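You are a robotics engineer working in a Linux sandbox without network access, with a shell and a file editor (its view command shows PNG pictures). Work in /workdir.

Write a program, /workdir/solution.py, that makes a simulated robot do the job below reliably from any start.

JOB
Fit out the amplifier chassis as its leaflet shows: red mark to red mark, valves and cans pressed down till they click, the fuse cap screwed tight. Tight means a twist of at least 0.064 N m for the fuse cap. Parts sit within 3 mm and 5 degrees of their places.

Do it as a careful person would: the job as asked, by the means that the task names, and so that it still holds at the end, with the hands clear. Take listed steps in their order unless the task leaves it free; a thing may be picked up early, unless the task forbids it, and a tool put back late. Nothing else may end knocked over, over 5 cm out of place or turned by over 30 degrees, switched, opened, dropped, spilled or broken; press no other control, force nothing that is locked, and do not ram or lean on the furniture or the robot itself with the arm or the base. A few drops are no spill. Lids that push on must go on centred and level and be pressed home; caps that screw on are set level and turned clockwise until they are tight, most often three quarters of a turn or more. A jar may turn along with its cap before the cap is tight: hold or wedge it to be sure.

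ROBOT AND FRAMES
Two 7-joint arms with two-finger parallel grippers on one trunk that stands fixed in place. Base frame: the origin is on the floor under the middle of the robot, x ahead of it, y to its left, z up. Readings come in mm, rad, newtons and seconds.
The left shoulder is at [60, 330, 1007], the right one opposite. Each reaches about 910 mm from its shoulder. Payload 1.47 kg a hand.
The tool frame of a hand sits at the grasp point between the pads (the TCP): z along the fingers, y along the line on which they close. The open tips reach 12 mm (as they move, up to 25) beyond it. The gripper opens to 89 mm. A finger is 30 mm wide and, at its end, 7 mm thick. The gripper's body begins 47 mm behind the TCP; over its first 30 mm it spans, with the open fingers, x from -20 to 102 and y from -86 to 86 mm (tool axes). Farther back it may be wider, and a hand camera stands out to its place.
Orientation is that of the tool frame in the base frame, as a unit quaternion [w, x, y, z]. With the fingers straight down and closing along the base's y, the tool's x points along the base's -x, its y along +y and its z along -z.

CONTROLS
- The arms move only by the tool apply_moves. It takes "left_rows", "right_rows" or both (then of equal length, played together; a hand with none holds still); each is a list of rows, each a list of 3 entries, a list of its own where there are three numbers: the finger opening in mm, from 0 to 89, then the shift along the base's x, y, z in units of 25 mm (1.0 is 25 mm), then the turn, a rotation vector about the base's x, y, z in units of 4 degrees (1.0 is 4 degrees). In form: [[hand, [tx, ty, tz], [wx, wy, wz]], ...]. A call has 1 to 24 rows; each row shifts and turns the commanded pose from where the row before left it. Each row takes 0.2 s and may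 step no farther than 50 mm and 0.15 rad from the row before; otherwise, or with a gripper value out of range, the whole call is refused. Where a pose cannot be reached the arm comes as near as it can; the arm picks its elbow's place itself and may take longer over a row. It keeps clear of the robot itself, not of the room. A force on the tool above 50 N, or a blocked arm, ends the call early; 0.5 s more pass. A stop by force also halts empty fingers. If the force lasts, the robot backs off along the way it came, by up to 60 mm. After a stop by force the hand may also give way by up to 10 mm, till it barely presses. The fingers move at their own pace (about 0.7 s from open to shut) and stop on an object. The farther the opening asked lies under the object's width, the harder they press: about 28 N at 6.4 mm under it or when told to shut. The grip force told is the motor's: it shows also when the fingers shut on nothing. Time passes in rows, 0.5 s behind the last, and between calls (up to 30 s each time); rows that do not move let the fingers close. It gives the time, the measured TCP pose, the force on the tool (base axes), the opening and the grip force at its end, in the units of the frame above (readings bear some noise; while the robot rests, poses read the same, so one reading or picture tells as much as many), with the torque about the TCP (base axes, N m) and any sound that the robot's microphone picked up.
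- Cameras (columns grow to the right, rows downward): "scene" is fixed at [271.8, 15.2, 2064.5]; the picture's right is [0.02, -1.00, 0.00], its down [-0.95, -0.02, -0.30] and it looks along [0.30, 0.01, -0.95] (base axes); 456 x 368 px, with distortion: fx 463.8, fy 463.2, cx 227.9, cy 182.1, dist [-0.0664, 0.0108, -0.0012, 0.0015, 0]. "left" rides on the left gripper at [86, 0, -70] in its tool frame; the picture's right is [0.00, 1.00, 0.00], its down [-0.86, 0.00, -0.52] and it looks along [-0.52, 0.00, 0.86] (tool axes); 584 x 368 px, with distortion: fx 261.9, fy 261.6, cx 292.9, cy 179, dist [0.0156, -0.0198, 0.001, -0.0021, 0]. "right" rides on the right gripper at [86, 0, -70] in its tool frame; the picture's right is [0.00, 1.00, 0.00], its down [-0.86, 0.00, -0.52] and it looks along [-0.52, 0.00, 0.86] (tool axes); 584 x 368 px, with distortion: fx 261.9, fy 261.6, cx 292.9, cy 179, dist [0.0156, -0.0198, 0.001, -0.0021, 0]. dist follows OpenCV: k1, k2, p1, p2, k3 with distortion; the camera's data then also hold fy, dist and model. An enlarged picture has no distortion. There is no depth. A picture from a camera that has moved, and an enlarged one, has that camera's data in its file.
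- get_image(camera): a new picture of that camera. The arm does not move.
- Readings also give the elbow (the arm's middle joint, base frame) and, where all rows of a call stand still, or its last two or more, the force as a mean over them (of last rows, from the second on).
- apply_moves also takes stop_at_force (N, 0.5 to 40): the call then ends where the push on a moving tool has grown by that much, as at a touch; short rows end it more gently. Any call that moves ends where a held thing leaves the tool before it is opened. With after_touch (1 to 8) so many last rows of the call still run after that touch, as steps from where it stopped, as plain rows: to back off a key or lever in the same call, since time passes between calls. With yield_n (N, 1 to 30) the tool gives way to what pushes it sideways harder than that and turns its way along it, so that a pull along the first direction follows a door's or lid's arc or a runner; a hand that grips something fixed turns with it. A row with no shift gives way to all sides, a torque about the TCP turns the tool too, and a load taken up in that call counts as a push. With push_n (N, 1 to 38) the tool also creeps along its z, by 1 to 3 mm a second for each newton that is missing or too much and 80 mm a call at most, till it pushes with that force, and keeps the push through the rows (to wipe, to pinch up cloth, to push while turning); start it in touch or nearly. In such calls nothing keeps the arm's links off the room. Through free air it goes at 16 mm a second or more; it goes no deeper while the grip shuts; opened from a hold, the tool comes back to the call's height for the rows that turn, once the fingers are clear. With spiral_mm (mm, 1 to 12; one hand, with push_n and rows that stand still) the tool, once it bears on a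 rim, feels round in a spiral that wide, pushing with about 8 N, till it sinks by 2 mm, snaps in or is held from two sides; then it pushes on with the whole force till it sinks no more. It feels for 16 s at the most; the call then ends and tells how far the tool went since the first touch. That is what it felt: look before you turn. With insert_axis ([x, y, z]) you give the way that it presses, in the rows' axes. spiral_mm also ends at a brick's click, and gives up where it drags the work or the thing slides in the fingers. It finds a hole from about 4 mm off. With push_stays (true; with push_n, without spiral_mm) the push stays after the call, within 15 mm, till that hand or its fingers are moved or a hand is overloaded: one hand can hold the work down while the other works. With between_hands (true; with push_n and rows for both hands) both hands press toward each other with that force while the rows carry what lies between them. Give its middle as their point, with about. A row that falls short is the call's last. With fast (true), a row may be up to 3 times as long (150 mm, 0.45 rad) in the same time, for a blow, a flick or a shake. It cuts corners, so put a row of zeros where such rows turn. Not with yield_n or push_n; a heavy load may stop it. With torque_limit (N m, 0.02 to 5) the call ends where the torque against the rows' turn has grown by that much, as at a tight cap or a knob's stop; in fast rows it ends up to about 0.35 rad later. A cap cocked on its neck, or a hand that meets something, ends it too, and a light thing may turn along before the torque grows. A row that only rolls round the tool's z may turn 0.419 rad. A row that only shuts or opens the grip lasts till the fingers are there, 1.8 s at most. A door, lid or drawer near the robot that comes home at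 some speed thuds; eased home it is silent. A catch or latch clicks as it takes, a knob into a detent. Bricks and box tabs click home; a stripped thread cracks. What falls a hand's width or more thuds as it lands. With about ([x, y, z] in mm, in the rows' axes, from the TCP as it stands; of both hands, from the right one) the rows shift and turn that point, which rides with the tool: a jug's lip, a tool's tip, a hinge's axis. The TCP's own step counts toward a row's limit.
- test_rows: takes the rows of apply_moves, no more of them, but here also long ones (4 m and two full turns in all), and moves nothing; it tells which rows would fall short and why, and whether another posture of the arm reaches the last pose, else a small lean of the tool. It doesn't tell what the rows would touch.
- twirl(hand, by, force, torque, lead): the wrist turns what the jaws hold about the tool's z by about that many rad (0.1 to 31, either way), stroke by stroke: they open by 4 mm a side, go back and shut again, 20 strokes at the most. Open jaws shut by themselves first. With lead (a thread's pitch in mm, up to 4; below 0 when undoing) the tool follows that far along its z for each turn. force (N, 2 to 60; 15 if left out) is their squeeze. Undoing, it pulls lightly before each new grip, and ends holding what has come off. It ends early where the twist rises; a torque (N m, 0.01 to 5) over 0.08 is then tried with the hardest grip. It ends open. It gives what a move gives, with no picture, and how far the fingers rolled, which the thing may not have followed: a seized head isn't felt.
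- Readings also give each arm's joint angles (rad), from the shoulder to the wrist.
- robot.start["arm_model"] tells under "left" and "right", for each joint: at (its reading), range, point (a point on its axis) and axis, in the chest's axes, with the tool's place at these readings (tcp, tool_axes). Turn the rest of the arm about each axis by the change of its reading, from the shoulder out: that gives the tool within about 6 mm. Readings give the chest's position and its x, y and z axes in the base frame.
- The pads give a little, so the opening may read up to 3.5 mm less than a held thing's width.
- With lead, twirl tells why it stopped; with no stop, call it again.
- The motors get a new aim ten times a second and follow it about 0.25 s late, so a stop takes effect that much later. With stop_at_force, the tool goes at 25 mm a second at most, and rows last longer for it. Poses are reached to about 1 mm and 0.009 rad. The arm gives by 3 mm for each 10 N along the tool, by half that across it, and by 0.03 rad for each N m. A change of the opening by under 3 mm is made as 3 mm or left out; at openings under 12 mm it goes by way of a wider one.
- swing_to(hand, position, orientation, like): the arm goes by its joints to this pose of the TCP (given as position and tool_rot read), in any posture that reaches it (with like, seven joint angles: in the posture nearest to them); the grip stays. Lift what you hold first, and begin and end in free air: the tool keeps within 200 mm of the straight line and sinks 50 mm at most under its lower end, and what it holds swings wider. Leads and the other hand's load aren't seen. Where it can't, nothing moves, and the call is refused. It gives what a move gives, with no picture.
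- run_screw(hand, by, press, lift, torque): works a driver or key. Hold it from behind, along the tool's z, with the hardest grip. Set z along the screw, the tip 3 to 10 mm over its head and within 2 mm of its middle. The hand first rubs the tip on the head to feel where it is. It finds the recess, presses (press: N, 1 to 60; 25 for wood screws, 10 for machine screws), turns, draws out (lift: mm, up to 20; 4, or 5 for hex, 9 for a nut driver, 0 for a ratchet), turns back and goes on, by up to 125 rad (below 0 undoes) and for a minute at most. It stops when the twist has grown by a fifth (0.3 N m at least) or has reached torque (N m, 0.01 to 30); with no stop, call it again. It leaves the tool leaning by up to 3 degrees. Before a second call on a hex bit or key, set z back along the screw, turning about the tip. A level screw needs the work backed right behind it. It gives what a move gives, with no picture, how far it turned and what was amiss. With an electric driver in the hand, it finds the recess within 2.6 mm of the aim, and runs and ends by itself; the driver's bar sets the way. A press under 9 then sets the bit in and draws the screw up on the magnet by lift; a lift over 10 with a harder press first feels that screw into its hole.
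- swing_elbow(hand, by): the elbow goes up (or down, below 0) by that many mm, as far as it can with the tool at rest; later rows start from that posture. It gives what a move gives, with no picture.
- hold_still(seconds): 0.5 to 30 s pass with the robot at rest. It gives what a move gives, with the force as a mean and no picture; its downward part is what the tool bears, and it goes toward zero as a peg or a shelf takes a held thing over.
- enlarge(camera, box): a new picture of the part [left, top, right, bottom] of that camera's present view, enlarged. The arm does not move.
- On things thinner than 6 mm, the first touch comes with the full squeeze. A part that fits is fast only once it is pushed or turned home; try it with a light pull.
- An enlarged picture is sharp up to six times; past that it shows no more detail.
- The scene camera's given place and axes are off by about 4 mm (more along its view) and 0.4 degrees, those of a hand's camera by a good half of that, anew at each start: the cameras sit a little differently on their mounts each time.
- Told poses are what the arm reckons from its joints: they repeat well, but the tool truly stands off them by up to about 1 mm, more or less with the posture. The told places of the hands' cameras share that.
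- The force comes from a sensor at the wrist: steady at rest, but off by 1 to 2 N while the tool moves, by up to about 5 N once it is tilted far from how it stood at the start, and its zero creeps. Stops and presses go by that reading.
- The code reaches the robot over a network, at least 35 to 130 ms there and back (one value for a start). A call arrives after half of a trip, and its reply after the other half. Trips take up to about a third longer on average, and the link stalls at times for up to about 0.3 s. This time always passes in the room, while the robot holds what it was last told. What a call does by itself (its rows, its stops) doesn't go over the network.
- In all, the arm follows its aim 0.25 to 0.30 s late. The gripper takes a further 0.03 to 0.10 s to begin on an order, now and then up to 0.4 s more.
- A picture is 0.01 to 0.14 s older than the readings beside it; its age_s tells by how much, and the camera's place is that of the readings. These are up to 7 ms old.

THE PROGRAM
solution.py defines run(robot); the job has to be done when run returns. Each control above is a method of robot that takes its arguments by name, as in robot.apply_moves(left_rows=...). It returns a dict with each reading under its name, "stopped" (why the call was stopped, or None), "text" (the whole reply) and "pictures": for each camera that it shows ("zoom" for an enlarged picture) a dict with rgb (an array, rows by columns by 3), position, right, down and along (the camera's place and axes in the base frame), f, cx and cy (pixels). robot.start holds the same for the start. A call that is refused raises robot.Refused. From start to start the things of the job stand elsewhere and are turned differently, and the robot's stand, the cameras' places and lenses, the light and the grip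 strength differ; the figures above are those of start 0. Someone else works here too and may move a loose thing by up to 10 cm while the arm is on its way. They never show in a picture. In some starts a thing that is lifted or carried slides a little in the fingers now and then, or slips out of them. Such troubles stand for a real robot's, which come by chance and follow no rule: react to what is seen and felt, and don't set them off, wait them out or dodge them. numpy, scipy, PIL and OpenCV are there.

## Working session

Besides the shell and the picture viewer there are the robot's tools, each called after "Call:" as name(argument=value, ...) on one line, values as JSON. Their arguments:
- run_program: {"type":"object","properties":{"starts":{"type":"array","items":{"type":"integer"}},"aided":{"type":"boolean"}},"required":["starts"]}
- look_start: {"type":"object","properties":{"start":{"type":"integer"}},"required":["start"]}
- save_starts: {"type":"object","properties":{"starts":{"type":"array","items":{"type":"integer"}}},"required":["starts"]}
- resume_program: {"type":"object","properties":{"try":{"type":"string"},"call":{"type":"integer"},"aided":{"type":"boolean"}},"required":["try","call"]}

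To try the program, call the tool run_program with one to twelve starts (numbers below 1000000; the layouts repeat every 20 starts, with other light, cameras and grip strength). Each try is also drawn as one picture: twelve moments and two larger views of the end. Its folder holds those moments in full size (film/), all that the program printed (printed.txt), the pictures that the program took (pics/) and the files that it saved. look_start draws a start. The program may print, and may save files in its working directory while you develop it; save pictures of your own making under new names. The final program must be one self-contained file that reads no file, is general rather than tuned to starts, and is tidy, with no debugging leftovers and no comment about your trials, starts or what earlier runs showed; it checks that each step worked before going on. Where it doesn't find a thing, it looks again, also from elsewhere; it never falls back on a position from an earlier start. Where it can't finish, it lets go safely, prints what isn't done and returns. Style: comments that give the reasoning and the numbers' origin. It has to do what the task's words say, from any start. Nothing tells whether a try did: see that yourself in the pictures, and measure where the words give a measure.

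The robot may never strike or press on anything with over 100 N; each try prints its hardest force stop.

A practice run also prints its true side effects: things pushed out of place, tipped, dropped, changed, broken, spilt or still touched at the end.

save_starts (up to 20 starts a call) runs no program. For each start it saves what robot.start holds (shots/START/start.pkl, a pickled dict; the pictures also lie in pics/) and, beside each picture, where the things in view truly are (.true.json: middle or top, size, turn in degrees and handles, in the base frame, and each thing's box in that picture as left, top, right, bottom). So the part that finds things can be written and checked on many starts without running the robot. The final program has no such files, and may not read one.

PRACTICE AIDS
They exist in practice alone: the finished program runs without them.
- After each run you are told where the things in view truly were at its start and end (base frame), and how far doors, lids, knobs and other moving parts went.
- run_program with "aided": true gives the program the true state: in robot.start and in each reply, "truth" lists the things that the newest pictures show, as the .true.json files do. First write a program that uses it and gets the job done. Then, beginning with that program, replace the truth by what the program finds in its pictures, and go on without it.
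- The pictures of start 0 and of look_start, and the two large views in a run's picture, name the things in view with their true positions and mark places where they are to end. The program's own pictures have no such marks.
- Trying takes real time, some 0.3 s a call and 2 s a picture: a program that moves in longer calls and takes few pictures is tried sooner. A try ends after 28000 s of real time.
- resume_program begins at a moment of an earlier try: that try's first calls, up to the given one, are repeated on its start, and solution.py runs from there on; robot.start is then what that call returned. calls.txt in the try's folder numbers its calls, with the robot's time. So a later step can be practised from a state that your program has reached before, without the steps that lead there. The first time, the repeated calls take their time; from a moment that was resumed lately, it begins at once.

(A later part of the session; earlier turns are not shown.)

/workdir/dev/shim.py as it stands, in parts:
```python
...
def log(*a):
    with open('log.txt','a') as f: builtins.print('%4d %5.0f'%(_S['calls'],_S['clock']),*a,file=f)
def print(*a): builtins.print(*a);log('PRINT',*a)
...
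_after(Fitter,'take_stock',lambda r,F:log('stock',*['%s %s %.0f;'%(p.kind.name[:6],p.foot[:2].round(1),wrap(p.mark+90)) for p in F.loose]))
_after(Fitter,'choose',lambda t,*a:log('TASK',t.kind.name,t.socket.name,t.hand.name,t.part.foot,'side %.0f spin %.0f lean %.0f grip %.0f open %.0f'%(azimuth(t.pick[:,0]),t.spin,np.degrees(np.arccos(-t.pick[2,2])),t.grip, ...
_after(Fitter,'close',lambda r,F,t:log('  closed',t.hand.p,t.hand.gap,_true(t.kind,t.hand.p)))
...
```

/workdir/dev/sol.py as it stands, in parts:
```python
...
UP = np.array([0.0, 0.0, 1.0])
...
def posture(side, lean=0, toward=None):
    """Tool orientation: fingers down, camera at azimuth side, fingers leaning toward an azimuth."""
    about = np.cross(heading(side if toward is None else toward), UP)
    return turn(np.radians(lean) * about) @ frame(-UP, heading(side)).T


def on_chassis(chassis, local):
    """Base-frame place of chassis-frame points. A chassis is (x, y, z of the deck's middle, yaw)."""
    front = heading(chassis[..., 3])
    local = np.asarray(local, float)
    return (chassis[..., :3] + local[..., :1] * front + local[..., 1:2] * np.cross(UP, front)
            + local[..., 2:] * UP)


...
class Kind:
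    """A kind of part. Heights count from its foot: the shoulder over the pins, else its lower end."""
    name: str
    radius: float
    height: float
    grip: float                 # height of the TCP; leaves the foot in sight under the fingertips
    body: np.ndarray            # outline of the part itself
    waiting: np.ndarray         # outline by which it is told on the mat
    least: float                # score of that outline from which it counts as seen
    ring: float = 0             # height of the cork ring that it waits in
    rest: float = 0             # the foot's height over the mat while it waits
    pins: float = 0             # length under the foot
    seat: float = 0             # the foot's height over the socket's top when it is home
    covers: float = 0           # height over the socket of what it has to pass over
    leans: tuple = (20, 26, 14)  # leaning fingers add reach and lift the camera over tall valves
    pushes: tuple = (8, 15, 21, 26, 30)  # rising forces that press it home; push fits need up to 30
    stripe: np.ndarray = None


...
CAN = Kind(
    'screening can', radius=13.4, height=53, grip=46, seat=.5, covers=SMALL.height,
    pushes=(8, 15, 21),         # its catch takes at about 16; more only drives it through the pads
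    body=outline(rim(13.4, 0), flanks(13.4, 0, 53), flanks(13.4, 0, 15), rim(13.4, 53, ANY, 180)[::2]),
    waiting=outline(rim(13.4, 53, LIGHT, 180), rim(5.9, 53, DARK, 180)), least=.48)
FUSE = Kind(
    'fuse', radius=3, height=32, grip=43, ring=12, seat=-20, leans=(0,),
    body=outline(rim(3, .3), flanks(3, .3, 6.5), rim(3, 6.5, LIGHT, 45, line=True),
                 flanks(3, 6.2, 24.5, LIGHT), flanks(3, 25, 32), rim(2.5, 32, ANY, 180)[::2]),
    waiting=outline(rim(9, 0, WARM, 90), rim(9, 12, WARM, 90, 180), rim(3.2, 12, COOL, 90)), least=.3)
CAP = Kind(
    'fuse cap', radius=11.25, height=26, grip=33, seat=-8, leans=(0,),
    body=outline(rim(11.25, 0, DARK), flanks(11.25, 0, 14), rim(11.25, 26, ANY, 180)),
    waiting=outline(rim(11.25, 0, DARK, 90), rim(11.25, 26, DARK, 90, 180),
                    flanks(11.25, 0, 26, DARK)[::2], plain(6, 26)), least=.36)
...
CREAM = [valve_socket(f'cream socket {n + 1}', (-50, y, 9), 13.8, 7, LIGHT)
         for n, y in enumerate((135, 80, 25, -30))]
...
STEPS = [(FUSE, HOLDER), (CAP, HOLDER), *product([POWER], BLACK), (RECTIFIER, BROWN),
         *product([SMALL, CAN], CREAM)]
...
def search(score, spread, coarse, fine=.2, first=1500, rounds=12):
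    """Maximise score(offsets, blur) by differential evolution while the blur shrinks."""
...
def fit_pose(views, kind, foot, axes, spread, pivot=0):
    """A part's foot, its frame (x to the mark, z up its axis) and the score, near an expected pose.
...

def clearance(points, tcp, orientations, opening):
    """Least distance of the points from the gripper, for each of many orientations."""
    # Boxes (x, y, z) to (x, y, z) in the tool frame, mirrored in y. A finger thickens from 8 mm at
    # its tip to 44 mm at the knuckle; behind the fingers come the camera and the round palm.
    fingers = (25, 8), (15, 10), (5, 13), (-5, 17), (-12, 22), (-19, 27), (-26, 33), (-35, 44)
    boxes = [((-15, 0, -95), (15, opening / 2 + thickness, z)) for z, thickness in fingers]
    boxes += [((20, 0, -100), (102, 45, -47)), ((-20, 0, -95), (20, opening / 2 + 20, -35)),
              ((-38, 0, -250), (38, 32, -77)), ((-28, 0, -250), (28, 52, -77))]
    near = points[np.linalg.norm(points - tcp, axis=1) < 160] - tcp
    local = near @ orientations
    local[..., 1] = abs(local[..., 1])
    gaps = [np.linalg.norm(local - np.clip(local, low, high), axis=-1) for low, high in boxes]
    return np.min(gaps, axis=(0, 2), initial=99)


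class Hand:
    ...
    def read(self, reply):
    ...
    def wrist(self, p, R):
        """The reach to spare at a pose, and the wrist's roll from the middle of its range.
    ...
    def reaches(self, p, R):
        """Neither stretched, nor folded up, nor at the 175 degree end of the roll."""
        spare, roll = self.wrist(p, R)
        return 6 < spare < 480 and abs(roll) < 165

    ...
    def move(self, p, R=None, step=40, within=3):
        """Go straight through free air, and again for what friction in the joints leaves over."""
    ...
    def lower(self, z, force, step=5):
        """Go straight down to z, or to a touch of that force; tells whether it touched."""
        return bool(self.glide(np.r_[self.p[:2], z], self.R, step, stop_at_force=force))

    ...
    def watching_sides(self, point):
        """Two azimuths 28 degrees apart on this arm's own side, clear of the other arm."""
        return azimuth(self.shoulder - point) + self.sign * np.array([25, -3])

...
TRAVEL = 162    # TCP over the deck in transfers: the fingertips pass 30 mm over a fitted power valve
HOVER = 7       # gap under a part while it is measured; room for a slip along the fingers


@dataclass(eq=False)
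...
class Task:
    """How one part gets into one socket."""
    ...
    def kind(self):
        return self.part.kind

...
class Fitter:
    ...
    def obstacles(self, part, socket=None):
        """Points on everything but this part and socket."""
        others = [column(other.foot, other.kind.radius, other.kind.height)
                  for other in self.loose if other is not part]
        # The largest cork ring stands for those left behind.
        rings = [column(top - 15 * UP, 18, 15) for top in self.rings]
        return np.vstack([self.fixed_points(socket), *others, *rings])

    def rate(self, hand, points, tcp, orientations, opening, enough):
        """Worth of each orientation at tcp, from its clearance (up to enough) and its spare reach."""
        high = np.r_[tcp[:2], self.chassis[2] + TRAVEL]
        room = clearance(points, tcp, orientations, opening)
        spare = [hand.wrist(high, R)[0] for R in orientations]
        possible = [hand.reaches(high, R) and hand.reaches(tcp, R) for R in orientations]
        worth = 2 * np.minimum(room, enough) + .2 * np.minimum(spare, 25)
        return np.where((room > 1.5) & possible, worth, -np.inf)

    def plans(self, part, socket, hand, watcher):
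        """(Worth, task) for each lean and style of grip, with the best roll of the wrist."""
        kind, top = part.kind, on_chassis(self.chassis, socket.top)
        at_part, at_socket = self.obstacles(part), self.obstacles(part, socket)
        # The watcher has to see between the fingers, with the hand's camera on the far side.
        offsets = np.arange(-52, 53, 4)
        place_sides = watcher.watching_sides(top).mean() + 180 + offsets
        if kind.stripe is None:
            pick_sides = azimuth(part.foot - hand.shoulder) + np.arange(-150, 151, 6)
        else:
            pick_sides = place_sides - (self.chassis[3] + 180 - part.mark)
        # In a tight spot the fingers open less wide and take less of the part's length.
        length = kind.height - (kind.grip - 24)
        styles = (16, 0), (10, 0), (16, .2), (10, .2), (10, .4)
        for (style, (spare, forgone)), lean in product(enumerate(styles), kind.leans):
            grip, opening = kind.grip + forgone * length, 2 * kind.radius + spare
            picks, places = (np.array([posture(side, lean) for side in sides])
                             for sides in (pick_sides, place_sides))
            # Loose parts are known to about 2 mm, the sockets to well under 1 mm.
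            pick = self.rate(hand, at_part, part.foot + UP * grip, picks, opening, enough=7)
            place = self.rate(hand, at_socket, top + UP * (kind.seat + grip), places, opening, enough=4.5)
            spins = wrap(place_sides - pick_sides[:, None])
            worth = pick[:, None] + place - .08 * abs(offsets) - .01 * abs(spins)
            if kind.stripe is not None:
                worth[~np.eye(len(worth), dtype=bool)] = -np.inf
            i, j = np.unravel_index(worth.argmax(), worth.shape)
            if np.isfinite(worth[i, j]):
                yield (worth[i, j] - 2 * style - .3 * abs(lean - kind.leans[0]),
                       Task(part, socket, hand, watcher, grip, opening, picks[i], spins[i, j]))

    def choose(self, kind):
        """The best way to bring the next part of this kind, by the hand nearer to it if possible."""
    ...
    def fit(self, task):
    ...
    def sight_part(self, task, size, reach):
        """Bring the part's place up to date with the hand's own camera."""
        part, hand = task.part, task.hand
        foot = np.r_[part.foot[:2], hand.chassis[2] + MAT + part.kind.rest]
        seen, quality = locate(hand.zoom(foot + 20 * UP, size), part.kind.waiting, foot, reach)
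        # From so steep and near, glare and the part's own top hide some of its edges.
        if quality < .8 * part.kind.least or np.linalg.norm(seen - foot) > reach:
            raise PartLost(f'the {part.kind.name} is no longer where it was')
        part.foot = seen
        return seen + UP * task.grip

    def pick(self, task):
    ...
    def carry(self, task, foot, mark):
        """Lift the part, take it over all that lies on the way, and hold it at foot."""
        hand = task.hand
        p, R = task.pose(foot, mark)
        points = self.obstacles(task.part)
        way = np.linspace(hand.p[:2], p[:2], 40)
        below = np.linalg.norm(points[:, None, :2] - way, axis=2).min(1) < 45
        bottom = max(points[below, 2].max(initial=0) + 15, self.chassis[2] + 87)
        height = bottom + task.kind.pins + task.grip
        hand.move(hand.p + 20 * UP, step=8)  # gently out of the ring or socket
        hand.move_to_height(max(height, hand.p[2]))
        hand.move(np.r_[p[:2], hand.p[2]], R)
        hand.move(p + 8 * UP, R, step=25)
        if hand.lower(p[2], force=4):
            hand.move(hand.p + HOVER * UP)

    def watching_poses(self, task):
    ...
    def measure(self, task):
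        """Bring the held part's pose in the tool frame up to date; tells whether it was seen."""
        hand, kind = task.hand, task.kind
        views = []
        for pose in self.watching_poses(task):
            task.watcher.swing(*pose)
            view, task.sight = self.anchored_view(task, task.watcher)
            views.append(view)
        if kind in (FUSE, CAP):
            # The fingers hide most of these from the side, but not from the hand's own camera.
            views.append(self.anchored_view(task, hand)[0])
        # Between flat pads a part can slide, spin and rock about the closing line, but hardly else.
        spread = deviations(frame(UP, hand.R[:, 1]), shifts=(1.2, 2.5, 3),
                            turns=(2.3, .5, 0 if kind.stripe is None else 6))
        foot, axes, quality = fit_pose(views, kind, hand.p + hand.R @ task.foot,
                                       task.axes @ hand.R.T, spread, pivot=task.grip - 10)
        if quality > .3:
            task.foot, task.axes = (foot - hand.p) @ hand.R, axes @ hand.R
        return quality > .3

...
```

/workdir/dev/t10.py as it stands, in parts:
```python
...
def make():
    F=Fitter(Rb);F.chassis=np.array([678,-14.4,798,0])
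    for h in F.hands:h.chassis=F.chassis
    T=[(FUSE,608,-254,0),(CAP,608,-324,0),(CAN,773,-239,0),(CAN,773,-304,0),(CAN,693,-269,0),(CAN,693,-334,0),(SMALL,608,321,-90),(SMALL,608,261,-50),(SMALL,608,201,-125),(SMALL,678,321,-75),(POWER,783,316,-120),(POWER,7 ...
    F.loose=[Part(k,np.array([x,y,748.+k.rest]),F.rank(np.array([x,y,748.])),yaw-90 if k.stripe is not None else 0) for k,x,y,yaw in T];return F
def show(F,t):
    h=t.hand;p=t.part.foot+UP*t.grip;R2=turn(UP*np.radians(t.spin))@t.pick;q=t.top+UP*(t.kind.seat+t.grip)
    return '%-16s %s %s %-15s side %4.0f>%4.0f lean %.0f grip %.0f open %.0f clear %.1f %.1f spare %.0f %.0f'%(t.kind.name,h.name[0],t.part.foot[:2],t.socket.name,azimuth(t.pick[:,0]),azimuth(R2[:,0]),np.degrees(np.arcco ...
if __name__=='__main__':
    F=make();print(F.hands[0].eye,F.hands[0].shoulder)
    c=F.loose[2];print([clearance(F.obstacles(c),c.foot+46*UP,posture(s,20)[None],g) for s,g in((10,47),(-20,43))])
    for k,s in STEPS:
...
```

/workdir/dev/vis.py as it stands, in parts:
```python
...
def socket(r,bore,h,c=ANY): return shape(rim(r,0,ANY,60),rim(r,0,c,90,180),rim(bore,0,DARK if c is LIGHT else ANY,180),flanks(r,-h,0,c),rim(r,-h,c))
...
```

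```bash
cd /workdir/dev; cat > t21.py <<'E'
from t10 import *
F=make();h=F.hands[1]
for k,s in STEPS:
    if k is not CAN:
        q=[x for x in F.loose if x.kind is k][0];F.loose.remove(q);F.steps.remove((k,s))
p=F.loose[0];F.loose=[p]
for xy in (783.7,-190.6),(788,-190),(790,-183),(780,-195),(785,-170),(720,-201):
    p.foot=np.array([*xy,748.]);O=F.obstacles(p);print(xy,'gap',np.linalg.norm((O-p.foot)[:,:2],axis=1).min()-13.4)
    sides=np.arange(-180,180,6)
    for spare,forg in (16,0),(10,0),(10,.2),(10,.4),(7,.4),(10,.55):
        out=[]
        for lean in 14,20,26,32:
            grip=46+forg*31;R=np.array([posture(s,lean) for s in sides]);tcp=p.foot+UP*grip
            c=clearance(O,tcp,R,26.8+spare);ok=np.array([h.reaches(np.r_[tcp[:2],960],r) and h.reaches(tcp,r) for r in R])
            c=np.where(ok,c,-1);out.append('%d: %.1f@%d'%(lean,c.max(),sides[c.argmax()]))
        print('  ',spare,forg,out)
E
python t21.py
```

```text
(783.7, -190.6) gap 10.13571753739413
   16 0 ['14: 0.0@-24', '20: 0.0@-42', '26: 0.0@-48', '32: 0.0@-54']
   10 0 ['14: 0.0@-24', '20: 0.0@-42', '26: 0.0@-48', '32: 0.0@-54']
   10 0.2 ['14: 0.0@-24', '20: 0.0@-42', '26: 0.0@-48', '32: 0.0@-54']
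   10 0.4 ['14: 0.0@-24', '20: 0.0@-42', '26: 0.0@-48', '32: 0.0@-54']
   7 0.4 ['14: 0.0@-24', '20: 0.0@-42', '26: 0.0@-48', '32: 0.0@-54']
   10 0.55 ['14: 0.3@-24', '20: 0.0@-42', '26: 0.0@-48', '32: 0.0@-54']
(788, -190) gap 13.754373496731604
   16 0 ['14: 0.0@-18', '20: 0.0@-42', '26: 0.0@-48', '32: 0.0@-54']
   10 0 ['14: 0.0@-18', '20: 0.0@-42', '26: 0.0@-48', '32: 0.0@-54']
   10 0.2 ['14: 1.2@-18', '20: 0.0@-42', '26: 0.0@-48', '32: 0.0@-54']
   10 0.4 ['14: 2.7@-18', '20: 0.0@-42', '26: 0.0@-48', '32: 0.0@-54']
   7 0.4 ['14: 2.7@-18', '20: 0.0@-42', '26: 0.0@-48', '32: 0.0@-54']
   10 0.55 ['14: 3.9@-18', '20: 0.0@-42', '26: 0.0@-48', '32: 0.0@-54']
(790, -183) gap 13.838942710758799
   16 0 ['14: 0.0@-12', '20: 0.0@-36', '26: 0.0@-48', '32: 0.0@-54']
   10 0 ['14: 0.0@-12', '20: 0.0@-36', '26: 0.0@-48', '32: 0.0@-54']
   10 0.2 ['14: 1.3@-12', '20: 0.0@-36', '26: 0.0@-48', '32: 0.0@-54']
   10 0.4 ['14: 2.8@-12', '20: 0.0@-36', '26: 0.0@-48', '32: 0.0@-54']
   7 0.4 ['14: 2.8@-12', '20: 0.0@-36', '26: 0.0@-48', '32: 0.0@-54']
   10 0.55 ['14: 3.9@-12', '20: 0.0@-36', '26: 0.0@-48', '32: 0.0@-54']
(780, -195) gap 9.672927859289983
   16 0 ['14: 0.0@-30', '20: 0.0@-48', '26: 0.0@-54', '32: 0.0@-54']
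   10 0 ['14: 0.0@-30', '20: 0.0@-48', '26: 0.0@-54', '32: 0.0@-54']
   10 0.2 ['14: 0.0@-30', '20: 0.0@-48', '26: 0.0@-54', '32: 0.0@-54']
   10 0.4 ['14: 0.0@-30', '20: 0.0@-48', '26: 0.0@-54', '32: 0.0@-54']
   7 0.4 ['14: 0.0@-30', '20: 0.0@-48', '26: 0.0@-54', '32: 0.0@-54']
   10 0.55 ['14: 0.0@-30', '20: 0.0@-48', '26: 0.0@-54', '32: 0.0@-54']
(785, -170) gap 8.728977216605857
   16 0 ['14: 0.0@-18', '20: 0.0@-36', '26: 0.0@-48', '32: 0.0@-48']
   10 0 ['14: 0.0@-18', '20: 0.0@-36', '26: 0.0@-48', '32: 0.0@-48']
   10 0.2 ['14: 0.0@-18', '20: 0.0@-36', '26: 0.0@-48', '32: 0.0@-48']
   10 0.4 ['14: 0.0@-18', '20: 0.0@-36', '26: 0.0@-48', '32: 0.0@-48']
   7 0.4 ['14: 0.0@-18', '20: 0.0@-36', '26: 0.0@-48', '32: 0.0@-48']
   10 0.55 ['14: 0.0@-18', '20: 0.0@-36', '26: 0.0@-48', '32: 0.0@-48']
(720, -201) gap 8.325663268228299
   16 0 ['14: 0.0@-90', '20: 0.0@-84', '26: 0.0@-84', '32: 0.0@90']
   10 0 ['14: 0.0@-90', '20: 0.0@-84', '26: 0.0@-84', '32: 0.0@90']
   10 0.2 ['14: 0.0@-90', '20: 0.2@90', '26: 0.0@-84', '32: 0.0@-78']
   10 0.4 ['14: 1.5@90', '20: 0.0@-84', '26: 0.7@90', '32: 0.0@-78']
   7 0.4 ['14: 1.5@90', '20: 0.0@-84', '26: 0.7@90', '32: 0.0@-78']
   10 0.55 ['14: 2.6@90', '20: 0.8@90', '26: 0.0@-84', '32: 0.0@-78']
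```

```bash
cd /workdir/dev; cp sol.py sol_v3.py; python - <<'E'
s=open('sol.py').read()
def rep(a,b,n=1):
    global s
    assert s.count(a)==n,(a,s.count(a));s=s.replace(a,b)
rep('''def clearance(points, tcp, orientations, opening):
    """Least distance of the points from the gripper, for each of many orientations."""
''','''def clearance(points, grasp, orientations, opening, aside):
    """Least distance of the points from the gripper, for each of many orientations.

    The TCP lies aside of grasp along the tool's x.
    """
''')
rep('''    near = points[np.linalg.norm(points - tcp, axis=1) < 160] - tcp
    local = near @ orientations
''','''    near = points[np.linalg.norm(points - grasp, axis=1) < 160] - grasp
    local = near @ orientations - [aside, 0, 0]
''')
rep('''    grip: float
    opening: float
    pick: np.ndarray  ''','''    grip: float
    opening: float
    aside: float                # how far off the pads' middle the part is taken
    pick: np.ndarray  ''')
rep('''    def rate(self, hand, points, tcp, orientations, opening, enough):
        """Worth of each orientation at tcp, from its clearance (up to enough) and its spare reach."""
        high = np.r_[tcp[:2], self.chassis[2] + TRAVEL]
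        room = clearance(points, tcp, orientations, opening)
        spare = [hand.wrist(high, R)[0] for R in orientations]
        possible = [hand.reaches(high, R) and hand.reaches(tcp, R) for R in orientations]
''','''    def rate(self, hand, points, grasp, orientations, opening, aside, enough):
        """Worth of each orientation at grasp, from its clearance (up to enough) and its spare reach."""
        high = np.r_[grasp[:2], self.chassis[2] + TRAVEL]
        room = clearance(points, grasp, orientations, opening, aside)
        spare = [hand.wrist(high, R)[0] for R in orientations]
        possible = [all(hand.reaches(p + aside * R[:, 0], R) for p in (high, grasp)) for R in orientations]
''')
rep('''        # In a tight spot the fingers open less wide and take less of the part's length.
        length = kind.height - (kind.grip - 24)
        styles = (16, 0), (10, 0), (16, .2), (10, .2), (10, .4)
        for (style, (spare, forgone)), lean in product(enumerate(styles), kind.leans):
''','''        # In a tight spot the fingers open less wide, take less of the part's length, and at last take
        # it off the middle of the 30 mm pads; but not the cap, which has to turn about the tool's axis.
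        length = kind.height - (kind.grip - 24)
        styles = [(16, 0, 0), (10, 0, 0), (16, .2, 0), (10, .2, 0), (10, .4, 0)]
        if kind is not CAP:
            styles += product([10], (.2, .4), (5, -5))
        for (style, (spare, forgone, aside)), lean in product(enumerate(styles), kind.leans):
''')
rep('''            pick = self.rate(hand, at_part, part.foot + UP * grip, picks, opening, enough=7)
            place = self.rate(hand, at_socket, top + UP * (kind.seat + grip), places, opening, enough=4.5)
''','''            pick = self.rate(hand, at_part, part.foot + UP * grip, picks, opening, aside, enough=7)
            place = self.rate(hand, at_socket, seat + UP * grip, places, opening, aside, enough=4.5)
''')
rep('''        kind, top = part.kind, on_chassis(self.chassis, socket.top)
        at_part''','''        kind, seat = part.kind, on_chassis(self.chassis, socket.top) + UP * part.kind.seat
        at_part''')
rep('watcher.watching_sides(top).mean() + 180','watcher.watching_sides(seat).mean() + 180')
rep('Task(part, socket, hand, watcher, grip, opening, picks[i], spins[i, j]))','Task(part, socket, hand, watcher, grip, opening, aside, picks[i], spins[i, j]))')
rep('''        """Bring the part's place up to date with the hand's own camera."""''','''        """Bring the part's place up to date with the hand's own camera; gives the TCP's place on it."""''')
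rep('''        return seen + UP * task.grip
''','''        return seen + UP * task.grip + task.aside * task.pick[:, 0]
''')
open('sol.py','w').write(s)
t=open('t10.py').read()
t=t.replace("t.pick[None],t.opening)","t.pick[None],t.opening,t.aside)").replace("R2[None],t.opening)","R2[None],t.opening,t.aside)").replace("open %.0f clear","open %.0f aside %.0f clear").replace("t.grip,t.opening,clear","t.grip,t.opening,t.aside,clear").replace("posture(s,20)[None],g)","posture(s,20)[None],g,0)")
open('t10.py','w').write(t)
t=open('shim.py').read()
t=t.replace("grip %.0f open %.0f'","grip %.0f open %.0f aside %.0f'").replace("t.grip,t.opening)))","t.grip,t.opening,t.aside)))")
open('shim.py','w').write(t)
E
python t10.py
cat > t21.py <<'E'
from t10 import *
F=make();h=F.hands[1]
for k,s in STEPS:
    if k is not CAN or s is not CREAM[0]:
        q=[x for x in F.loose if x.kind is k][-1];F.loose.remove(q);F.steps.remove((k,s))
p=F.loose[0];F.loose=[p]
for xy in (783.7,-190.6),(788,-190),(790,-183),(780,-195),(785,-170),(720,-201),(720,-205),(790,-160),(800,-150),(830,-200),(840,-260),(850,-330),(835,-380):
    p.foot=np.array([*xy,748.]);O=F.obstacles(p);print(xy,'gap %.0f'%(np.linalg.norm((O-p.foot)[:,:2],axis=1).min()-13.4),end=' ')
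    try:print(show(F,F.choose(CAN)))
    except PartLost as e:print(e)
E
python t21.py
```

```text
[ 86.3   0.3 -71. ] [  60.1  330.2 1006.9]
[array([0.]), array([0.])]
fuse             r [ 608. -254.] fuse holder     side  -28> -26 lean 0 grip 43 open 22 aside 0 clear 32.8 17.3 spare 132 79 0.8s
fuse cap         r [ 608. -324.] fuse holder     side  -23> -26 lean 0 grip 33 open 38 aside 0 clear 20.2 13.6 spare 136 79 0.3s
power valve      l [763. 241.] black socket 2  side   33>   8 lean 26 grip 67 open 48 aside 0 clear 23.2 10.6 spare 71 25 1.7s
power valve      l [783. 316.] black socket 1  side  -53> -23 lean 20 grip 67 open 48 aside 0 clear 52.7 6.8 spare 26 56 1.5s
rectifier valve  l [683. 206.] brown socket    side   -1> -46 lean 26 grip 52 open 40 aside 0 clear 5.0 9.0 spare 167 56 1.7s
small valve      l [678. 321.] cream socket 4  side   31>  16 lean 20 grip 42 open 37 aside 0 clear 26.9 7.0 spare 147 70 1.3s
small valve      l [608. 201.] cream socket 3  side  -35>  -0 lean 20 grip 42 open 37 aside 0 clear 7.2 6.5 spare 205 117 1.6s
small valve      l [608. 261.] cream socket 2  side   48>   8 lean 20 grip 42 open 37 aside 0 clear 16.1 4.5 spare 182 138 1.2s
small valve      l [608. 321.] cream socket 1  side   39>  39 lean 20 grip 42 open 37 aside 0 clear 24.7 6.2 spare 204 127 1.0s
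screening can    r [ 773. -239.] cream socket 1  side   37>  -9 lean 20 grip 46 open 43 aside 0 clear 8.6 7.5 spare 52 29 2.1s
screening can    r [ 773. -304.] cream socket 2  side  -40> -42 lean 20 grip 46 open 43 aside 0 clear 18.9 4.9 spare 46 20 1.4s
screening can    r [ 693. -269.] cream socket 3  side  -43> -42 lean 20 grip 46 open 43 aside 0 clear 15.0 5.1 spare 113 54 2.2s
screening can    r [ 693. -334.] cream socket 4  side  -42> -42 lean 20 grip 46 open 43 aside 0 clear 89.8 4.9 spare 123 85 1.5s
(np.float64(355.3796579762244), np.float64(-13.771866505761373)) [array([ 296.8, -143.2]), array([281.8, -82.9]), array([183.9, 164.8]), array([ 309.8, -143.5]), array([294.6, -82.7]), array([196.9, 164.4]), array([ 150. , -141.1]), array([136.8, -84.4]), array([ 39.3, 167.9])]
(np.float64(355.3796579762244), np.float64(13.771866505761373)) [array([297.6, 143. ]), array([ 185.7, -164.8]), array([280.8,  82.7]), array([310.6, 143.3]), array([ 198.6, -164.4]), array([293.6,  82.5]), array([150.7, 140.9]), array([  41., -168.]), array([135.9,  84.3])]
(783.7, -190.6) gap 10 screening can    r [ 783.7 -190.6] cream socket 1  side  -19>  11 lean 14 grip 52 open 37 aside 5 clear 2.5 6.0 spare 12 25
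(788, -190) gap 14 screening can    r [ 788. -190.] cream socket 1  side  -13>  11 lean 14 grip 52 open 37 aside 5 clear 5.9 6.0 spare 11 25
(790, -183) gap 14 screening can    r [ 790. -183.] cream socket 1  side   -1>  11 lean 14 grip 52 open 37 aside 5 clear 5.8 6.0 spare 12 25
(780, -195) gap 10 screening can    r [ 780. -195.] cream socket 1  side  -25>  11 lean 14 grip 58 open 37 aside 5 clear 2.8 9.5 spare 13 25
(785, -170) gap 9 screening can    r [ 785. -170.] cream socket 1  side    0>  11 lean 14 grip 58 open 37 aside 5 clear 2.1 9.5 spare 14 25
(720, -201) gap 8 screening can    r [ 720. -201.] cream socket 1  side   89>  -9 lean 26 grip 52 open 37 aside -5 clear 3.7 9.2 spare 42 45
(720, -205) gap 12 screening can    r [ 720. -205.] cream socket 1  side   89>  -9 lean 26 grip 52 open 37 aside -5 clear 6.3 9.2 spare 42 45
(790, -160) gap 14 screening can    r [ 790. -160.] cream socket 1  side    1>  11 lean 14 grip 58 open 37 aside 0 clear 1.6 9.0 spare 8 25
(800, -150) gap 24 screening can    r [ 800. -150.] cream socket 1  side    2>  -9 lean 20 grip 58 open 37 aside 0 clear 4.3 9.9 spare 21 29
(830, -200) gap 57 screening can    r [ 830. -200.] cream socket 1  side   -8>  -9 lean 26 grip 52 open 43 aside 0 clear 6.9 6.7 spare 23 45
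(840, -260) gap 98 screening can    r [ 840. -260.] cream socket 1  side   -1> -17 lean 26 grip 46 open 43 aside 0 clear 37.4 4.3 spare 26 33
(850, -330) gap 161 screening can    r [ 850. -330.] cream socket 1  side   -0> -17 lean 26 grip 46 open 43 aside 0 clear 99.0 4.3 spare 20 33
(835, -380) gap 200 screening can    r [ 835. -380.] cream socket 1  side  -22> -21 lean 26 grip 46 open 43 aside 0 clear 99.0 4.7 spare 27 26
```

```bash
cd /workdir/runs; ls 024_start26 024_start26/film; grep -n "TASK screening" 024_start26/log.txt; ls 024_start26/pics | tail -30
```

```text
024_start26:
calls.txt
film
film.png
log.txt
pics
printed.txt
solution.py

024_start26/film:
00_0s.png
01_23s.png
02_49s.png
03_80s.png
04_103s.png
05_130s.png
06_221s.png
07_274s.png
08_338s.png
09_441s.png
10_545s.png
11_662s.png
174: 300   472 TASK screening can cream socket 1 right [ 772.7  -237.78  748.33] side 37 spin -47 lean 20 grip 46 open 43
181: 323   500 TASK screening can cream socket 1 right [ 788.   -189.75  748.33] side -19 spin 30 lean 14 grip 52 open 43
198: 348   543 TASK screening can cream socket 2 right [ 772.63 -302.71  748.33] side 2 spin -0 lean 20 grip 46 open 37
215: 375   581 TASK screening can cream socket 3 right [ 692.87 -267.83  748.33] side -42 spin 0 lean 20 grip 46 open 43
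232: 402   617 TASK screening can cream socket 4 right [ 692.85 -332.57  748.33] side -42 spin -0 lean 20 grip 46 open 43
394_zoom.json
394_zoom.png
397_zoom.json
397_zoom.png
406_zoom.json
406_zoom.png
408_zoom.json
408_zoom.png
418_zoom.json
418_zoom.png
422_zoom.json
422_zoom.png
425_zoom.json
425_zoom.png
433_zoom.json
433_zoom.png
435_zoom.json
435_zoom.png
446_zoom.json
446_zoom.png
450_zoom.json
450_zoom.png
453_zoom.json
453_zoom.png
462_zoom.json
462_zoom.png
464_zoom.json
464_zoom.png
475_zoom.json
475_zoom.png
```

```bash
cd /workdir/runs; python - <<'E'
import glob,re,numpy as np
for f in sorted(glob.glob('02[14]_*/log.txt')):
    out=[];prev=''
    for l in open(f):
        if 'FIT' in l and ' FIT 1' not in l and 'carried' in prev:
            m=re.search(r'FIT \d (.*?) \[.*?\] d \[(.*?)\] rot \[(.*?)\] q (\S+)',l)
            d=np.array(m[2].split(),float);r=np.array(m[3].split(),float)
            if np.linalg.norm(d)>2.2 or np.linalg.norm(r)>4: out.append('%s d%s r%s'%(m[1][:9],d.round(1),r.round(1)))
        if 'socket [' not in l: prev=l
    print(f[:11],*out,sep=' | ')
E
```

```text
021_start11 | screening d[-1.6  1.5  0.9] r[0.4 1.3 0. ]
021_start13
021_start16
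021_start17
021_start18
021_start2/ | fuse d[-2.1 -0.7  0.6] r[ 0.8  0.8 -0. ] | fuse cap d[-1.9 -1.3  1.1] r[-0.6  0.2  0. ] | screening d[ 2.1 -1.4 -0. ] r[ 0.1 -1.  -0. ]
021_start3/ | screening d[-1.9  1.1  0.6] r[ 0.3  0.4 -0. ]
021_start9/ | fuse cap d[2.  1.  0.9] r[ 0.8 -0.6 -0. ] | screening d[-1.8  1.7 -0.4] r[ 0.2  1.  -0. ]
024_start20 | rectifier d[-1.9  1.9  0.4] r[0.2 0.1 3.7]
024_start21
024_start22 | rectifier d[-2.7  0.1  0.2] r[-0.1 -0.3  2.4]
024_start23
024_start24 | rectifier d[-1.8  1.4 -0.5] r[0.4 0.  3.7] | screening d[-1.7  1.5  0.3] r[0.7 0.5 0. ]
024_start25
024_start26 | rectifier d[-1.2  2.1 -0.9] r[-0.3 -0.2  3.3] | small val d[-0.2 -0.   1.4] r[-0.1 -1.2  7.8]
024_start27 | rectifier d[-1.   2.4 -0. ] r[-0.1  0.3  2.6]
024_start28 | power val d[-0.1  0.8 -4. ] r[ 0.5 -0.9  0.2]
024_start29 | power val d[-0.8 -0.7 -2. ] r[-0.4  0.9  0.8]
024_start30
024_start31 | power val d[-0.1  0.2 -9. ] r[-0.1 -0.9  3.5]
```

```bash
cd /workdir/runs; grep -n -A22 "TASK power" 024_start31/log.txt | head -60; grep -n -A16 "TASK power" 024_start28/log.txt | head -40; ls 024_start31/pics | wc -l
```

```text
49: 112   214 TASK power valve black socket 2 left [761.79 241.44 763.29] side 32 spin -24 lean 26 grip 67 open 48
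50- 118   230   locate [761.48 240.79 763.29] d [-0.31 -0.64] q 0.48
51- 120   234   lower False [762.  241.6 830.9] short 0.6 [-0.5  0.  -0.7]
52- 121   234   locate [761.84 241.13 763.29] d [0.36 0.33] q 0.42
53- 122   235   closed [761.  240.8 831. ] 30.8 
54- 127   242   lower False [714.6 -49.3 896.8] short -1.2 [-0.1  0.  -0.9]
55- 127   242   carried [714.6 -49.3 896.8] 30.8 [ 0.75  0.88 -0.26  1.1  -0.15  0.84  0.83]
56- 128   242   socket [0.47 0.17 0.47] q 0.58
57- 130   244   socket [0.8  0.21 0.57] q 0.59
58- 130   244   FIT 2 power valve [715.1  -48.16 829.03] d [-0.39  0.92 -0.06] rot [ 0.04 -0.31  1.59] q 0.68 
59- 132   245   aligned off [ 0.3  -0.19 -0.26] foot [-29.2   -0.97  61.16]
60- 133   247    ev apply_moves None stopped in row 4 (left hand): the force on the tool changed by as much 
61- 133   247   lower True [716.7 -48.5 890.2] short 12.1 [ 0.3  0.  -0.9]
62- 136   252    ev apply_moves snap None 
63- 137   254   press True [716.9 -48.5 879.6] over -0.5 [0.72 1.58 1.54]
64- 140   257   FIT 1 power valve [716.56 -47.33 812.61] d [0.01 0.24 0.32] rot [ 1.07 -0.05 -0.19] q 0.71 
65- 140   257 HOME power valve
66: 140   257 TASK power valve black socket 1 left [781.21 316.44 763.29] side -53 spin 30 lean 20 grip 67 open 48
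67- 144   262   locate [781.51 315.81 763.29] d [ 0.3  -0.63] q 0.48
68- 146   266   lower False [781.2 315.7 830.7] short 0.4 [1.2 0.2 1.1]
69- 147   266   locate [781.62 315.72 763.29] d [ 0.11 -0.08] q 0.46
70- 148   268   closed [781.2 315.9 831.2] 30.8 
71- 153   275   lower False [716.   20.1 898.8] short 0.6 [ 0.9 -0.7  1.6]
72- 153   275   carried [716.   20.1 898.8] 30.4 [ 0.38  0.71  0.1   1.35 -0.12  0.74  0.1 ]
73- 154   275   socket [0.66 0.08 0.56] q 0.56
74- 156   277   socket [0.4  0.45 0.42] q 0.53
75- 156   277   FIT 2 power valve [716.31  20.46 821.9 ] d [-0.06  0.21 -8.99] rot [-0.09 -0.86  3.52] q 0.67 
76- 160   279   socket [0.41 0.47 0.42] q 0.60
77- 162   281   socket [ 0.53 -0.18  0.57] q 0.60
78- 162   281   FIT 2 power valve [716.37  20.88 831.07] d [-0.04 -0.23  0.26] rot [-0.28  0.24  0.1 ] q 0.69 
79- 163   282   aligned off [0.12 0.12 0.37] foot [-26.09   0.08  72.07]
80- 164   284    ev apply_moves None stopped in row 4 (left hand): the force on the tool changed by as much 
81- 164   284   lower True [716.8  19.6 898.9] short 12.0 [0.7 0.2 0.3]
82- 167   289    ev apply_moves snap None 
83- 168   291   press True [717.4  19.5 889.2] over 0.3 [ 1.67 -0.22 -0.44]
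84- 171   293   FIT 1 power valve [716.54  20.45 812.74] d [-0.    0.02  0.45] rot [0.09 0.   0.52] q 0.67 
85- 171   293 HOME power valve
86- 171   293 TASK rectifier valve brown socket left [682.24 206.41 763.29] side -3 spin -43 lean 26 grip 52 open 40
87- 175   299   locate [680.38 206.15 763.29] d [-1.86 -0.26] q 0.47
88- 177   303   lower False [680.  205.7 815.1] short -0.2 [ 0.3 -0.2 -0.4]
51: 102   188 TASK power valve black socket 2 left [764.08 241.9  763.45] side 33 spin -24 lean 26 grip 67 open 48
52- 108   202   locate [764.27 241.16 763.45] d [ 0.19 -0.74] q 0.50
53- 110   206   lower False [764.  241.2 831.2] short 0.8 [ 0.2 -0.3 -0.3]
54- 111   206   locate [764.58 241.41 763.45] d [0.31 0.26] q 0.43
55- 114   209   closed [764.8 241.2 830.7] 30.9 
56- 120   217   lower False [718.6 -48.5 897.7] short 0.0 [ 0.  -0.3 -0.5]
57- 120   217   carried [718.6 -48.5 897.7] 30.3 [ 0.75  0.89 -0.27  1.09 -0.14  0.84  0.84]
58- 121   217   socket [0.22 0.24 0.2 ] q 0.60
59- 123   219   socket [-0.09 -0.26  0.07] q 0.61
60- 123   219   FIT 2 power valve [718.92 -47.68 826.45] d [-0.14  0.83 -4.  ] rot [ 0.54 -0.87  0.19] q 0.68 
61- 124   220   aligned off [-0.55 -0.51  0.32] foot [-31.59  -0.85  63.86]
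62- 125   222    ev apply_moves None stopped in row 5 (left hand): the force on the tool changed by as much 
63- 125   222   lower True [721.3 -47.1 893. ] short 11.3 [ 0.4 -0.1 -0.1]
64- 128   227    ev apply_moves snap None 
65- 129   229   press True [720.7 -47.3 883.8] over 0.1 [2.61 0.23 0.41]
66- 132   231   FIT 1 power valve [718.99 -47.42 813.13] d [0.01 0.43 0.68] rot [ 0.18 -0.   -0.08] q 0.64 
67- 132   231 HOME power valve
68: 132   231 TASK power valve black socket 1 left [783.95 316.98 763.45] side -53 spin 30 lean 20 grip 67 open 48
69- 136   237   locate [783.92 316.37 763.45] d [-0.03 -0.61] q 0.55
70- 138   241   lower False [784.2 316.3 829.9] short -0.5 [ 0.4 -0.5 -0.4]
71- 139   241   locate [783.77 316.13 763.45] d [-0.15 -0.24] q 0.52
72- 140   242   closed [784.  316.2 830.1] 30.9 
73- 145   251   lower False [718.9  19.2 897.7] short 0.6 [ 0.4 -0.2 -0.7]
74- 145   251   carried [718.9  19.2 897.7] 30.9 [ 0.38  0.72  0.1   1.32 -0.1   0.75  0.1 ]
75- 146   251   socket [ 0.08 -0.1   0.12] q 0.62
76- 148   253   socket [ 0.38 -0.02  0.38] q 0.58
77- 148   253   FIT 2 power valve [719.23  19.26 831.38] d [0.66 0.27 0.33] rot [-0.1  -0.18  0.37] q 0.67 
78- 151   256   aligned off [-0.22 -0.3   0.33] foot [-22.34  -0.5   62.44]
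79- 152   258    ev apply_moves None stopped in row 5 (left hand): the force on the tool changed by as much 
80- 152   258   lower True [718.3  19.6 887.8] short 11.0 [ 0.5 -0.3  0.7]
81- 155   263    ev apply_moves snap None 
82- 156   265   press True [718.2  19.7 878.7] over -0.1 [ 1.25 -0.84  0.07]
83- 159   267   FIT 1 power valve [718.97  20.15 812.72] d [-0.    0.    0.27] rot [-0.25 -0.15 -0.47] q 0.65 
84- 159   267 HOME power valve
210
```

```bash
cd /workdir/runs; python - <<'E'
import glob,re,numpy as np,collections
Q=collections.defaultdict(list)
for f in sorted(glob.glob('01[4-9]_*/log.txt')+glob.glob('02*/log.txt')):
    out=[];prev='';n=0
    for l in open(f):
        if ' FIT ' in l and ' FIT 1' not in l:
            m=re.search(r'FIT \d (.*?) \[.*?\] d \[(.*?)\] rot \[(.*?)\] q (\S+)',l)
            if not m: continue
            d=np.array(m[2].split(),float);r=np.array(m[3].split(),float);n+=1
            if f>'021':Q[m[1]].append(float(m[4]))
            if d[2]<-1.8 or np.linalg.norm(r[:2])>2.5: out.append('%s d%s r%s'%(m[1][:9],d.round(1),r.round(1)))
    print(f[:11],n,*out,sep=' | ')
for k,v in Q.items():print(k,len(v),np.percentile(v,[0,5,50,100]))
E
grep -h "END" 024*/log.txt
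```

```text
014_start2/ | 0
014_start3/ | 0
014_start4/ | 0
014_start5/ | 0
014_start6/ | 0
014_start7/ | 0
015_start1/ | 0
016_start8/ | 0
017_start10 | 0
017_start11 | 0
017_start12 | 0
017_start13 | 0
017_start14 | 0
017_start15 | 0
017_start16 | 0
017_start17 | 0
017_start18 | 0
017_start19 | 0
017_start6/ | 0
017_start9/ | 0
018_start16 | 15
018_start18 | 4
018_start2/ | 16
018_start9/ | 2
019_start2/ | 5
020_start2/ | 21
021_start11 | 16
021_start13 | 16
021_start16 | 15
021_start17 | 17
021_start18 | 14
021_start2/ | 17
021_start3/ | 14
021_start9/ | 19
022_start16 | 0
023_start16 | 0
024_start20 | 17
024_start21 | 6
024_start22 | 16
024_start23 | 16
024_start24 | 15
024_start25 | 13
024_start26 | 16
024_start27 | 15
024_start28 | 17 | power val d[-0.1  0.8 -4. ] r[ 0.5 -0.9  0.2]
024_start29 | 16 | power val d[-0.8 -0.7 -2. ] r[-0.4  0.9  0.8]
024_start30 | 13
024_start31 | 15 | power val d[-0.1  0.2 -9. ] r[-0.1 -0.9  3.5]
025_start21 | 0
fuse 24 [0.45   0.4645 0.525  0.56  ]
fuse cap 28 [0.44 0.44 0.58 0.62]
power valve 42 [0.64  0.651 0.68  0.72 ]
rectifier valve 31 [0.57 0.57 0.59 0.63]
small valve 87 [0.56 0.58 0.61 0.67]
screening can 91 [0.45  0.475 0.54  0.62 ]
 498   718 END cpu 49
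 135   169 END cpu 20
 419   634 END cpu 36
 409   638 END cpu 38
 402   592 END cpu 37
 418   653 END cpu 41
 434   662 END cpu 41
 419   621 END cpu 38
 418   605 END cpu 40
 419   629 END cpu 36
 441   665 END cpu 41
 419   619 END cpu 38
```

```bash
cd /workdir/dev; python - <<'E'
s=open('sol.py').read()
def rep(a,b,n=1):
    global s
    assert s.count(a)==n,(a,s.count(a));s=s.replace(a,b)
rep('''        hand.move(p + 8 * UP, R, step=25)
        if hand.lower(p[2], force=4):
            hand.move(hand.p + HOVER * UP)
''','''        # A part that has slid down in the fingers touches early.
        if hand.lower(p[2], force=4):
            hand.move(hand.p + HOVER * UP)
''')
rep('''        foot, axes, quality = fit_pose(views, kind, hand.p + hand.R @ task.foot,
                                       task.axes @ hand.R.T, spread, pivot=task.grip - 10)
''','''        fits = [fit_pose(views, kind, hand.p + hand.R @ task.foot - slide * UP, task.axes @ hand.R.T,
                         spread, pivot=task.grip - 10) for slide in SLIDES]
        # The farther a slide, the better the outline has to fit to be believed.
        foot, axes, quality = fits[np.argmax([fit[2] for fit in fits] - .003 * SLIDES)]
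''')
rep('''HOVER = 7       # gap under a part while it is measured; room for a slip along the fingers
''','''HOVER = 7       # gap under a part while it is measured
SLIDES = np.array([0, 10, 20])  # how far down a held part is looked for; each fit reaches 5 mm and more
''')
open('sol.py','w').write(s)
E
cat > x5.py <<'E'

# ---- fault injection (practice only)
import os
_seen=Counter()
_sp=Fitter.sight_part
_SL={('power valve',0):15,('power valve',1):22,('rectifier valve',0):12,('small valve',1):9,('screening can',2):11,('fuse cap',0):5}
def _key(F,t): return t.kind.name,sum(k is t.kind for k,_ in STEPS)-sum(k is t.kind for k,_ in F.steps)
def sp(F,t,size,reach):
    return _sp(F,t,size,reach)+UP*_SL.get(_key(F,t),0)
Fitter.sight_part=sp
_pk=Fitter.pick
def pk(F,t):
    if _key(F,t)==('screening can',0): t.aside,t.grip=5,58.4
    if _key(F,t)==('screening can',1): t.aside=-5
    _pk(F,t);s=_SL.get(_key(F,t),0);log('INJ slide',s,'aside',t.aside)
    t.foot=t.foot+s*UP@t.hand.R
Fitter.pick=pk
_ins=Fitter.insert
def ins(F,t):
    _seen[t.kind.name]+=1
    if t.kind in(FUSE,CAP) and _seen[t.kind.name]==1:
        log('INJ bias');t.hand.move(t.hand.p+[1.1,.9,0],within=.4)
    return _ins(F,t)
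Fitter.insert=ins
_ih=Fitter.is_home
def ih(F,t):
    r=_ih(F,t);k='h%s%d'%_key(F,t);_seen[k]+=1
    if _seen[k]==1 and _key(F,t) in(('fuse cap',0),('small valve',0),('screening can',3)): log('INJ nothome');return False
    return r
Fitter.is_home=ih
E
cat sol.py shim.py x5.py > ../solution.py; python -c "
import ast;ast.parse(open('../solution.py').read())"
```

```text
(no output)
```

Call:
run_program(starts=[2,21])

```text
start 2: the program ran to its end; ended at 901 s after 478 calls; force stops 0; side effects: none; picture: runs/026_start2/film.png
truly, at the start (base frame, mm): fuse middle [608.0, -254.0, 764.0], turned -90.0 degrees; small valve middle [608.0, 321.0, 779.0], turned -90.0 degrees; small valve middle [608.0, 261.0, 779.0], turned -50.0 degrees; small valve middle [608.0, 201.0, 779.0], turned -125.0 degrees; small valve middle [678.0, 321.0, 779.0], turned -75.0 degrees; screening can middle [773.0, -239.0, 774.0], turned -90.0 degrees; screening can middle [773.0, -304.0, 774.0], turned -90.0 degrees; screening can middle [693.0, -269.0, 774.0], turned -90.0 degrees; screening can middle [693.0, -334.0, 774.0], turned -90.0 degrees; power valve middle [783.0, 316.0, 803.0], turned -120.0 degrees; power valve middle [763.0, 241.0, 803.0], turned -65.0 degrees; rectifier valve middle [683.0, 206.0, 792.0], turned -45.0 degrees; fuse cap middle [608.0, -324.0, 761.0], turned -90.0 degrees; amplifier chassis middle [678.0, -14.0, 803.0], turned -90.0 degrees
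truly, at the end (base frame, mm): fuse middle [623.0, -96.0, 818.0], turned -89.0 degrees; small valve middle [628.0, 121.0, 828.0], turned -91.0 degrees; small valve middle [628.0, 66.0, 828.0], turned -90.0 degrees; small valve middle [628.0, 11.0, 828.0], turned -91.0 degrees; screening can middle [628.0, 121.0, 834.0], turned -103.0 degrees; screening can middle [628.0, 66.0, 834.0], turned -94.0 degrees; screening can middle [628.0, 11.0, 834.0], turned -90.0 degrees; screening can middle [628.0, -44.0, 834.0], turned -90.0 degrees; power valve middle [718.0, 20.0, 853.0], turned -90.0 degrees; power valve middle [718.0, -48.0, 853.0], turned -90.0 degrees; rectifier valve middle [638.0, -150.0, 841.0], turned -90.0 degrees; fuse cap middle [623.0, -96.0, 827.0], turned 35.0 degrees
The fuse cap is not home; taking it out again.
The small valve is not home; taking it out again.
Looking again: the screening can is no longer where it was.
The screening can is not home; taking it out again.
All parts are fitted.

start 21: the program ran to its end; ended at 859 s after 468 calls; force stops 0; side effects: none; picture: runs/026_start21/film.png
truly, at the start (base frame, mm): fuse middle [608.0, -254.0, 764.0], turned -90.0 degrees; small valve middle [608.0, 321.0, 779.0], turned -90.0 degrees; small valve middle [608.0, 261.0, 779.0], turned -50.0 degrees; small valve middle [608.0, 201.0, 779.0], turned -125.0 degrees; small valve middle [678.0, 321.0, 779.0], turned -75.0 degrees; screening can middle [773.0, -239.0, 774.0], turned -90.0 degrees; screening can middle [773.0, -304.0, 774.0], turned -90.0 degrees; screening can middle [693.0, -269.0, 774.0], turned -90.0 degrees; screening can middle [693.0, -334.0, 774.0], turned -90.0 degrees; power valve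 middle [783.0, 316.0, 803.0], turned -120.0 degrees; power valve middle [763.0, 241.0, 803.0], turned -65.0 degrees; rectifier valve middle [683.0, 206.0, 792.0], turned -45.0 degrees; fuse cap middle [608.0, -324.0, 761.0], turned -90.0 degrees
truly, at the end (base frame, mm): small valve middle [628.0, 121.0, 828.0], turned -92.0 degrees; small valve middle [628.0, 66.0, 828.0], turned -91.0 degrees; small valve middle [628.0, 10.0, 828.0], turned -90.0 degrees; screening can middle [628.0, 120.0, 834.0], turned -136.0 degrees; screening can middle [628.0, 65.0, 834.0], turned -93.0 degrees; screening can middle [628.0, 10.0, 834.0], turned -90.0 degrees; screening can middle [628.0, -45.0, 834.0], turned -90.0 degrees; power valve middle [718.0, 19.0, 852.0], turned -91.0 degrees; power valve middle [718.0, -49.0, 853.0], turned -90.0 degrees; rectifier valve middle [638.0, -151.0, 842.0], turned -91.0 degrees; fuse cap middle [623.0, -97.0, 827.0], turned -141.0 degrees
The fuse cap is not home; taking it out again.
The small valve is not home; taking it out again.
The screening can is not home; taking it out again.
All parts are fitted.
```

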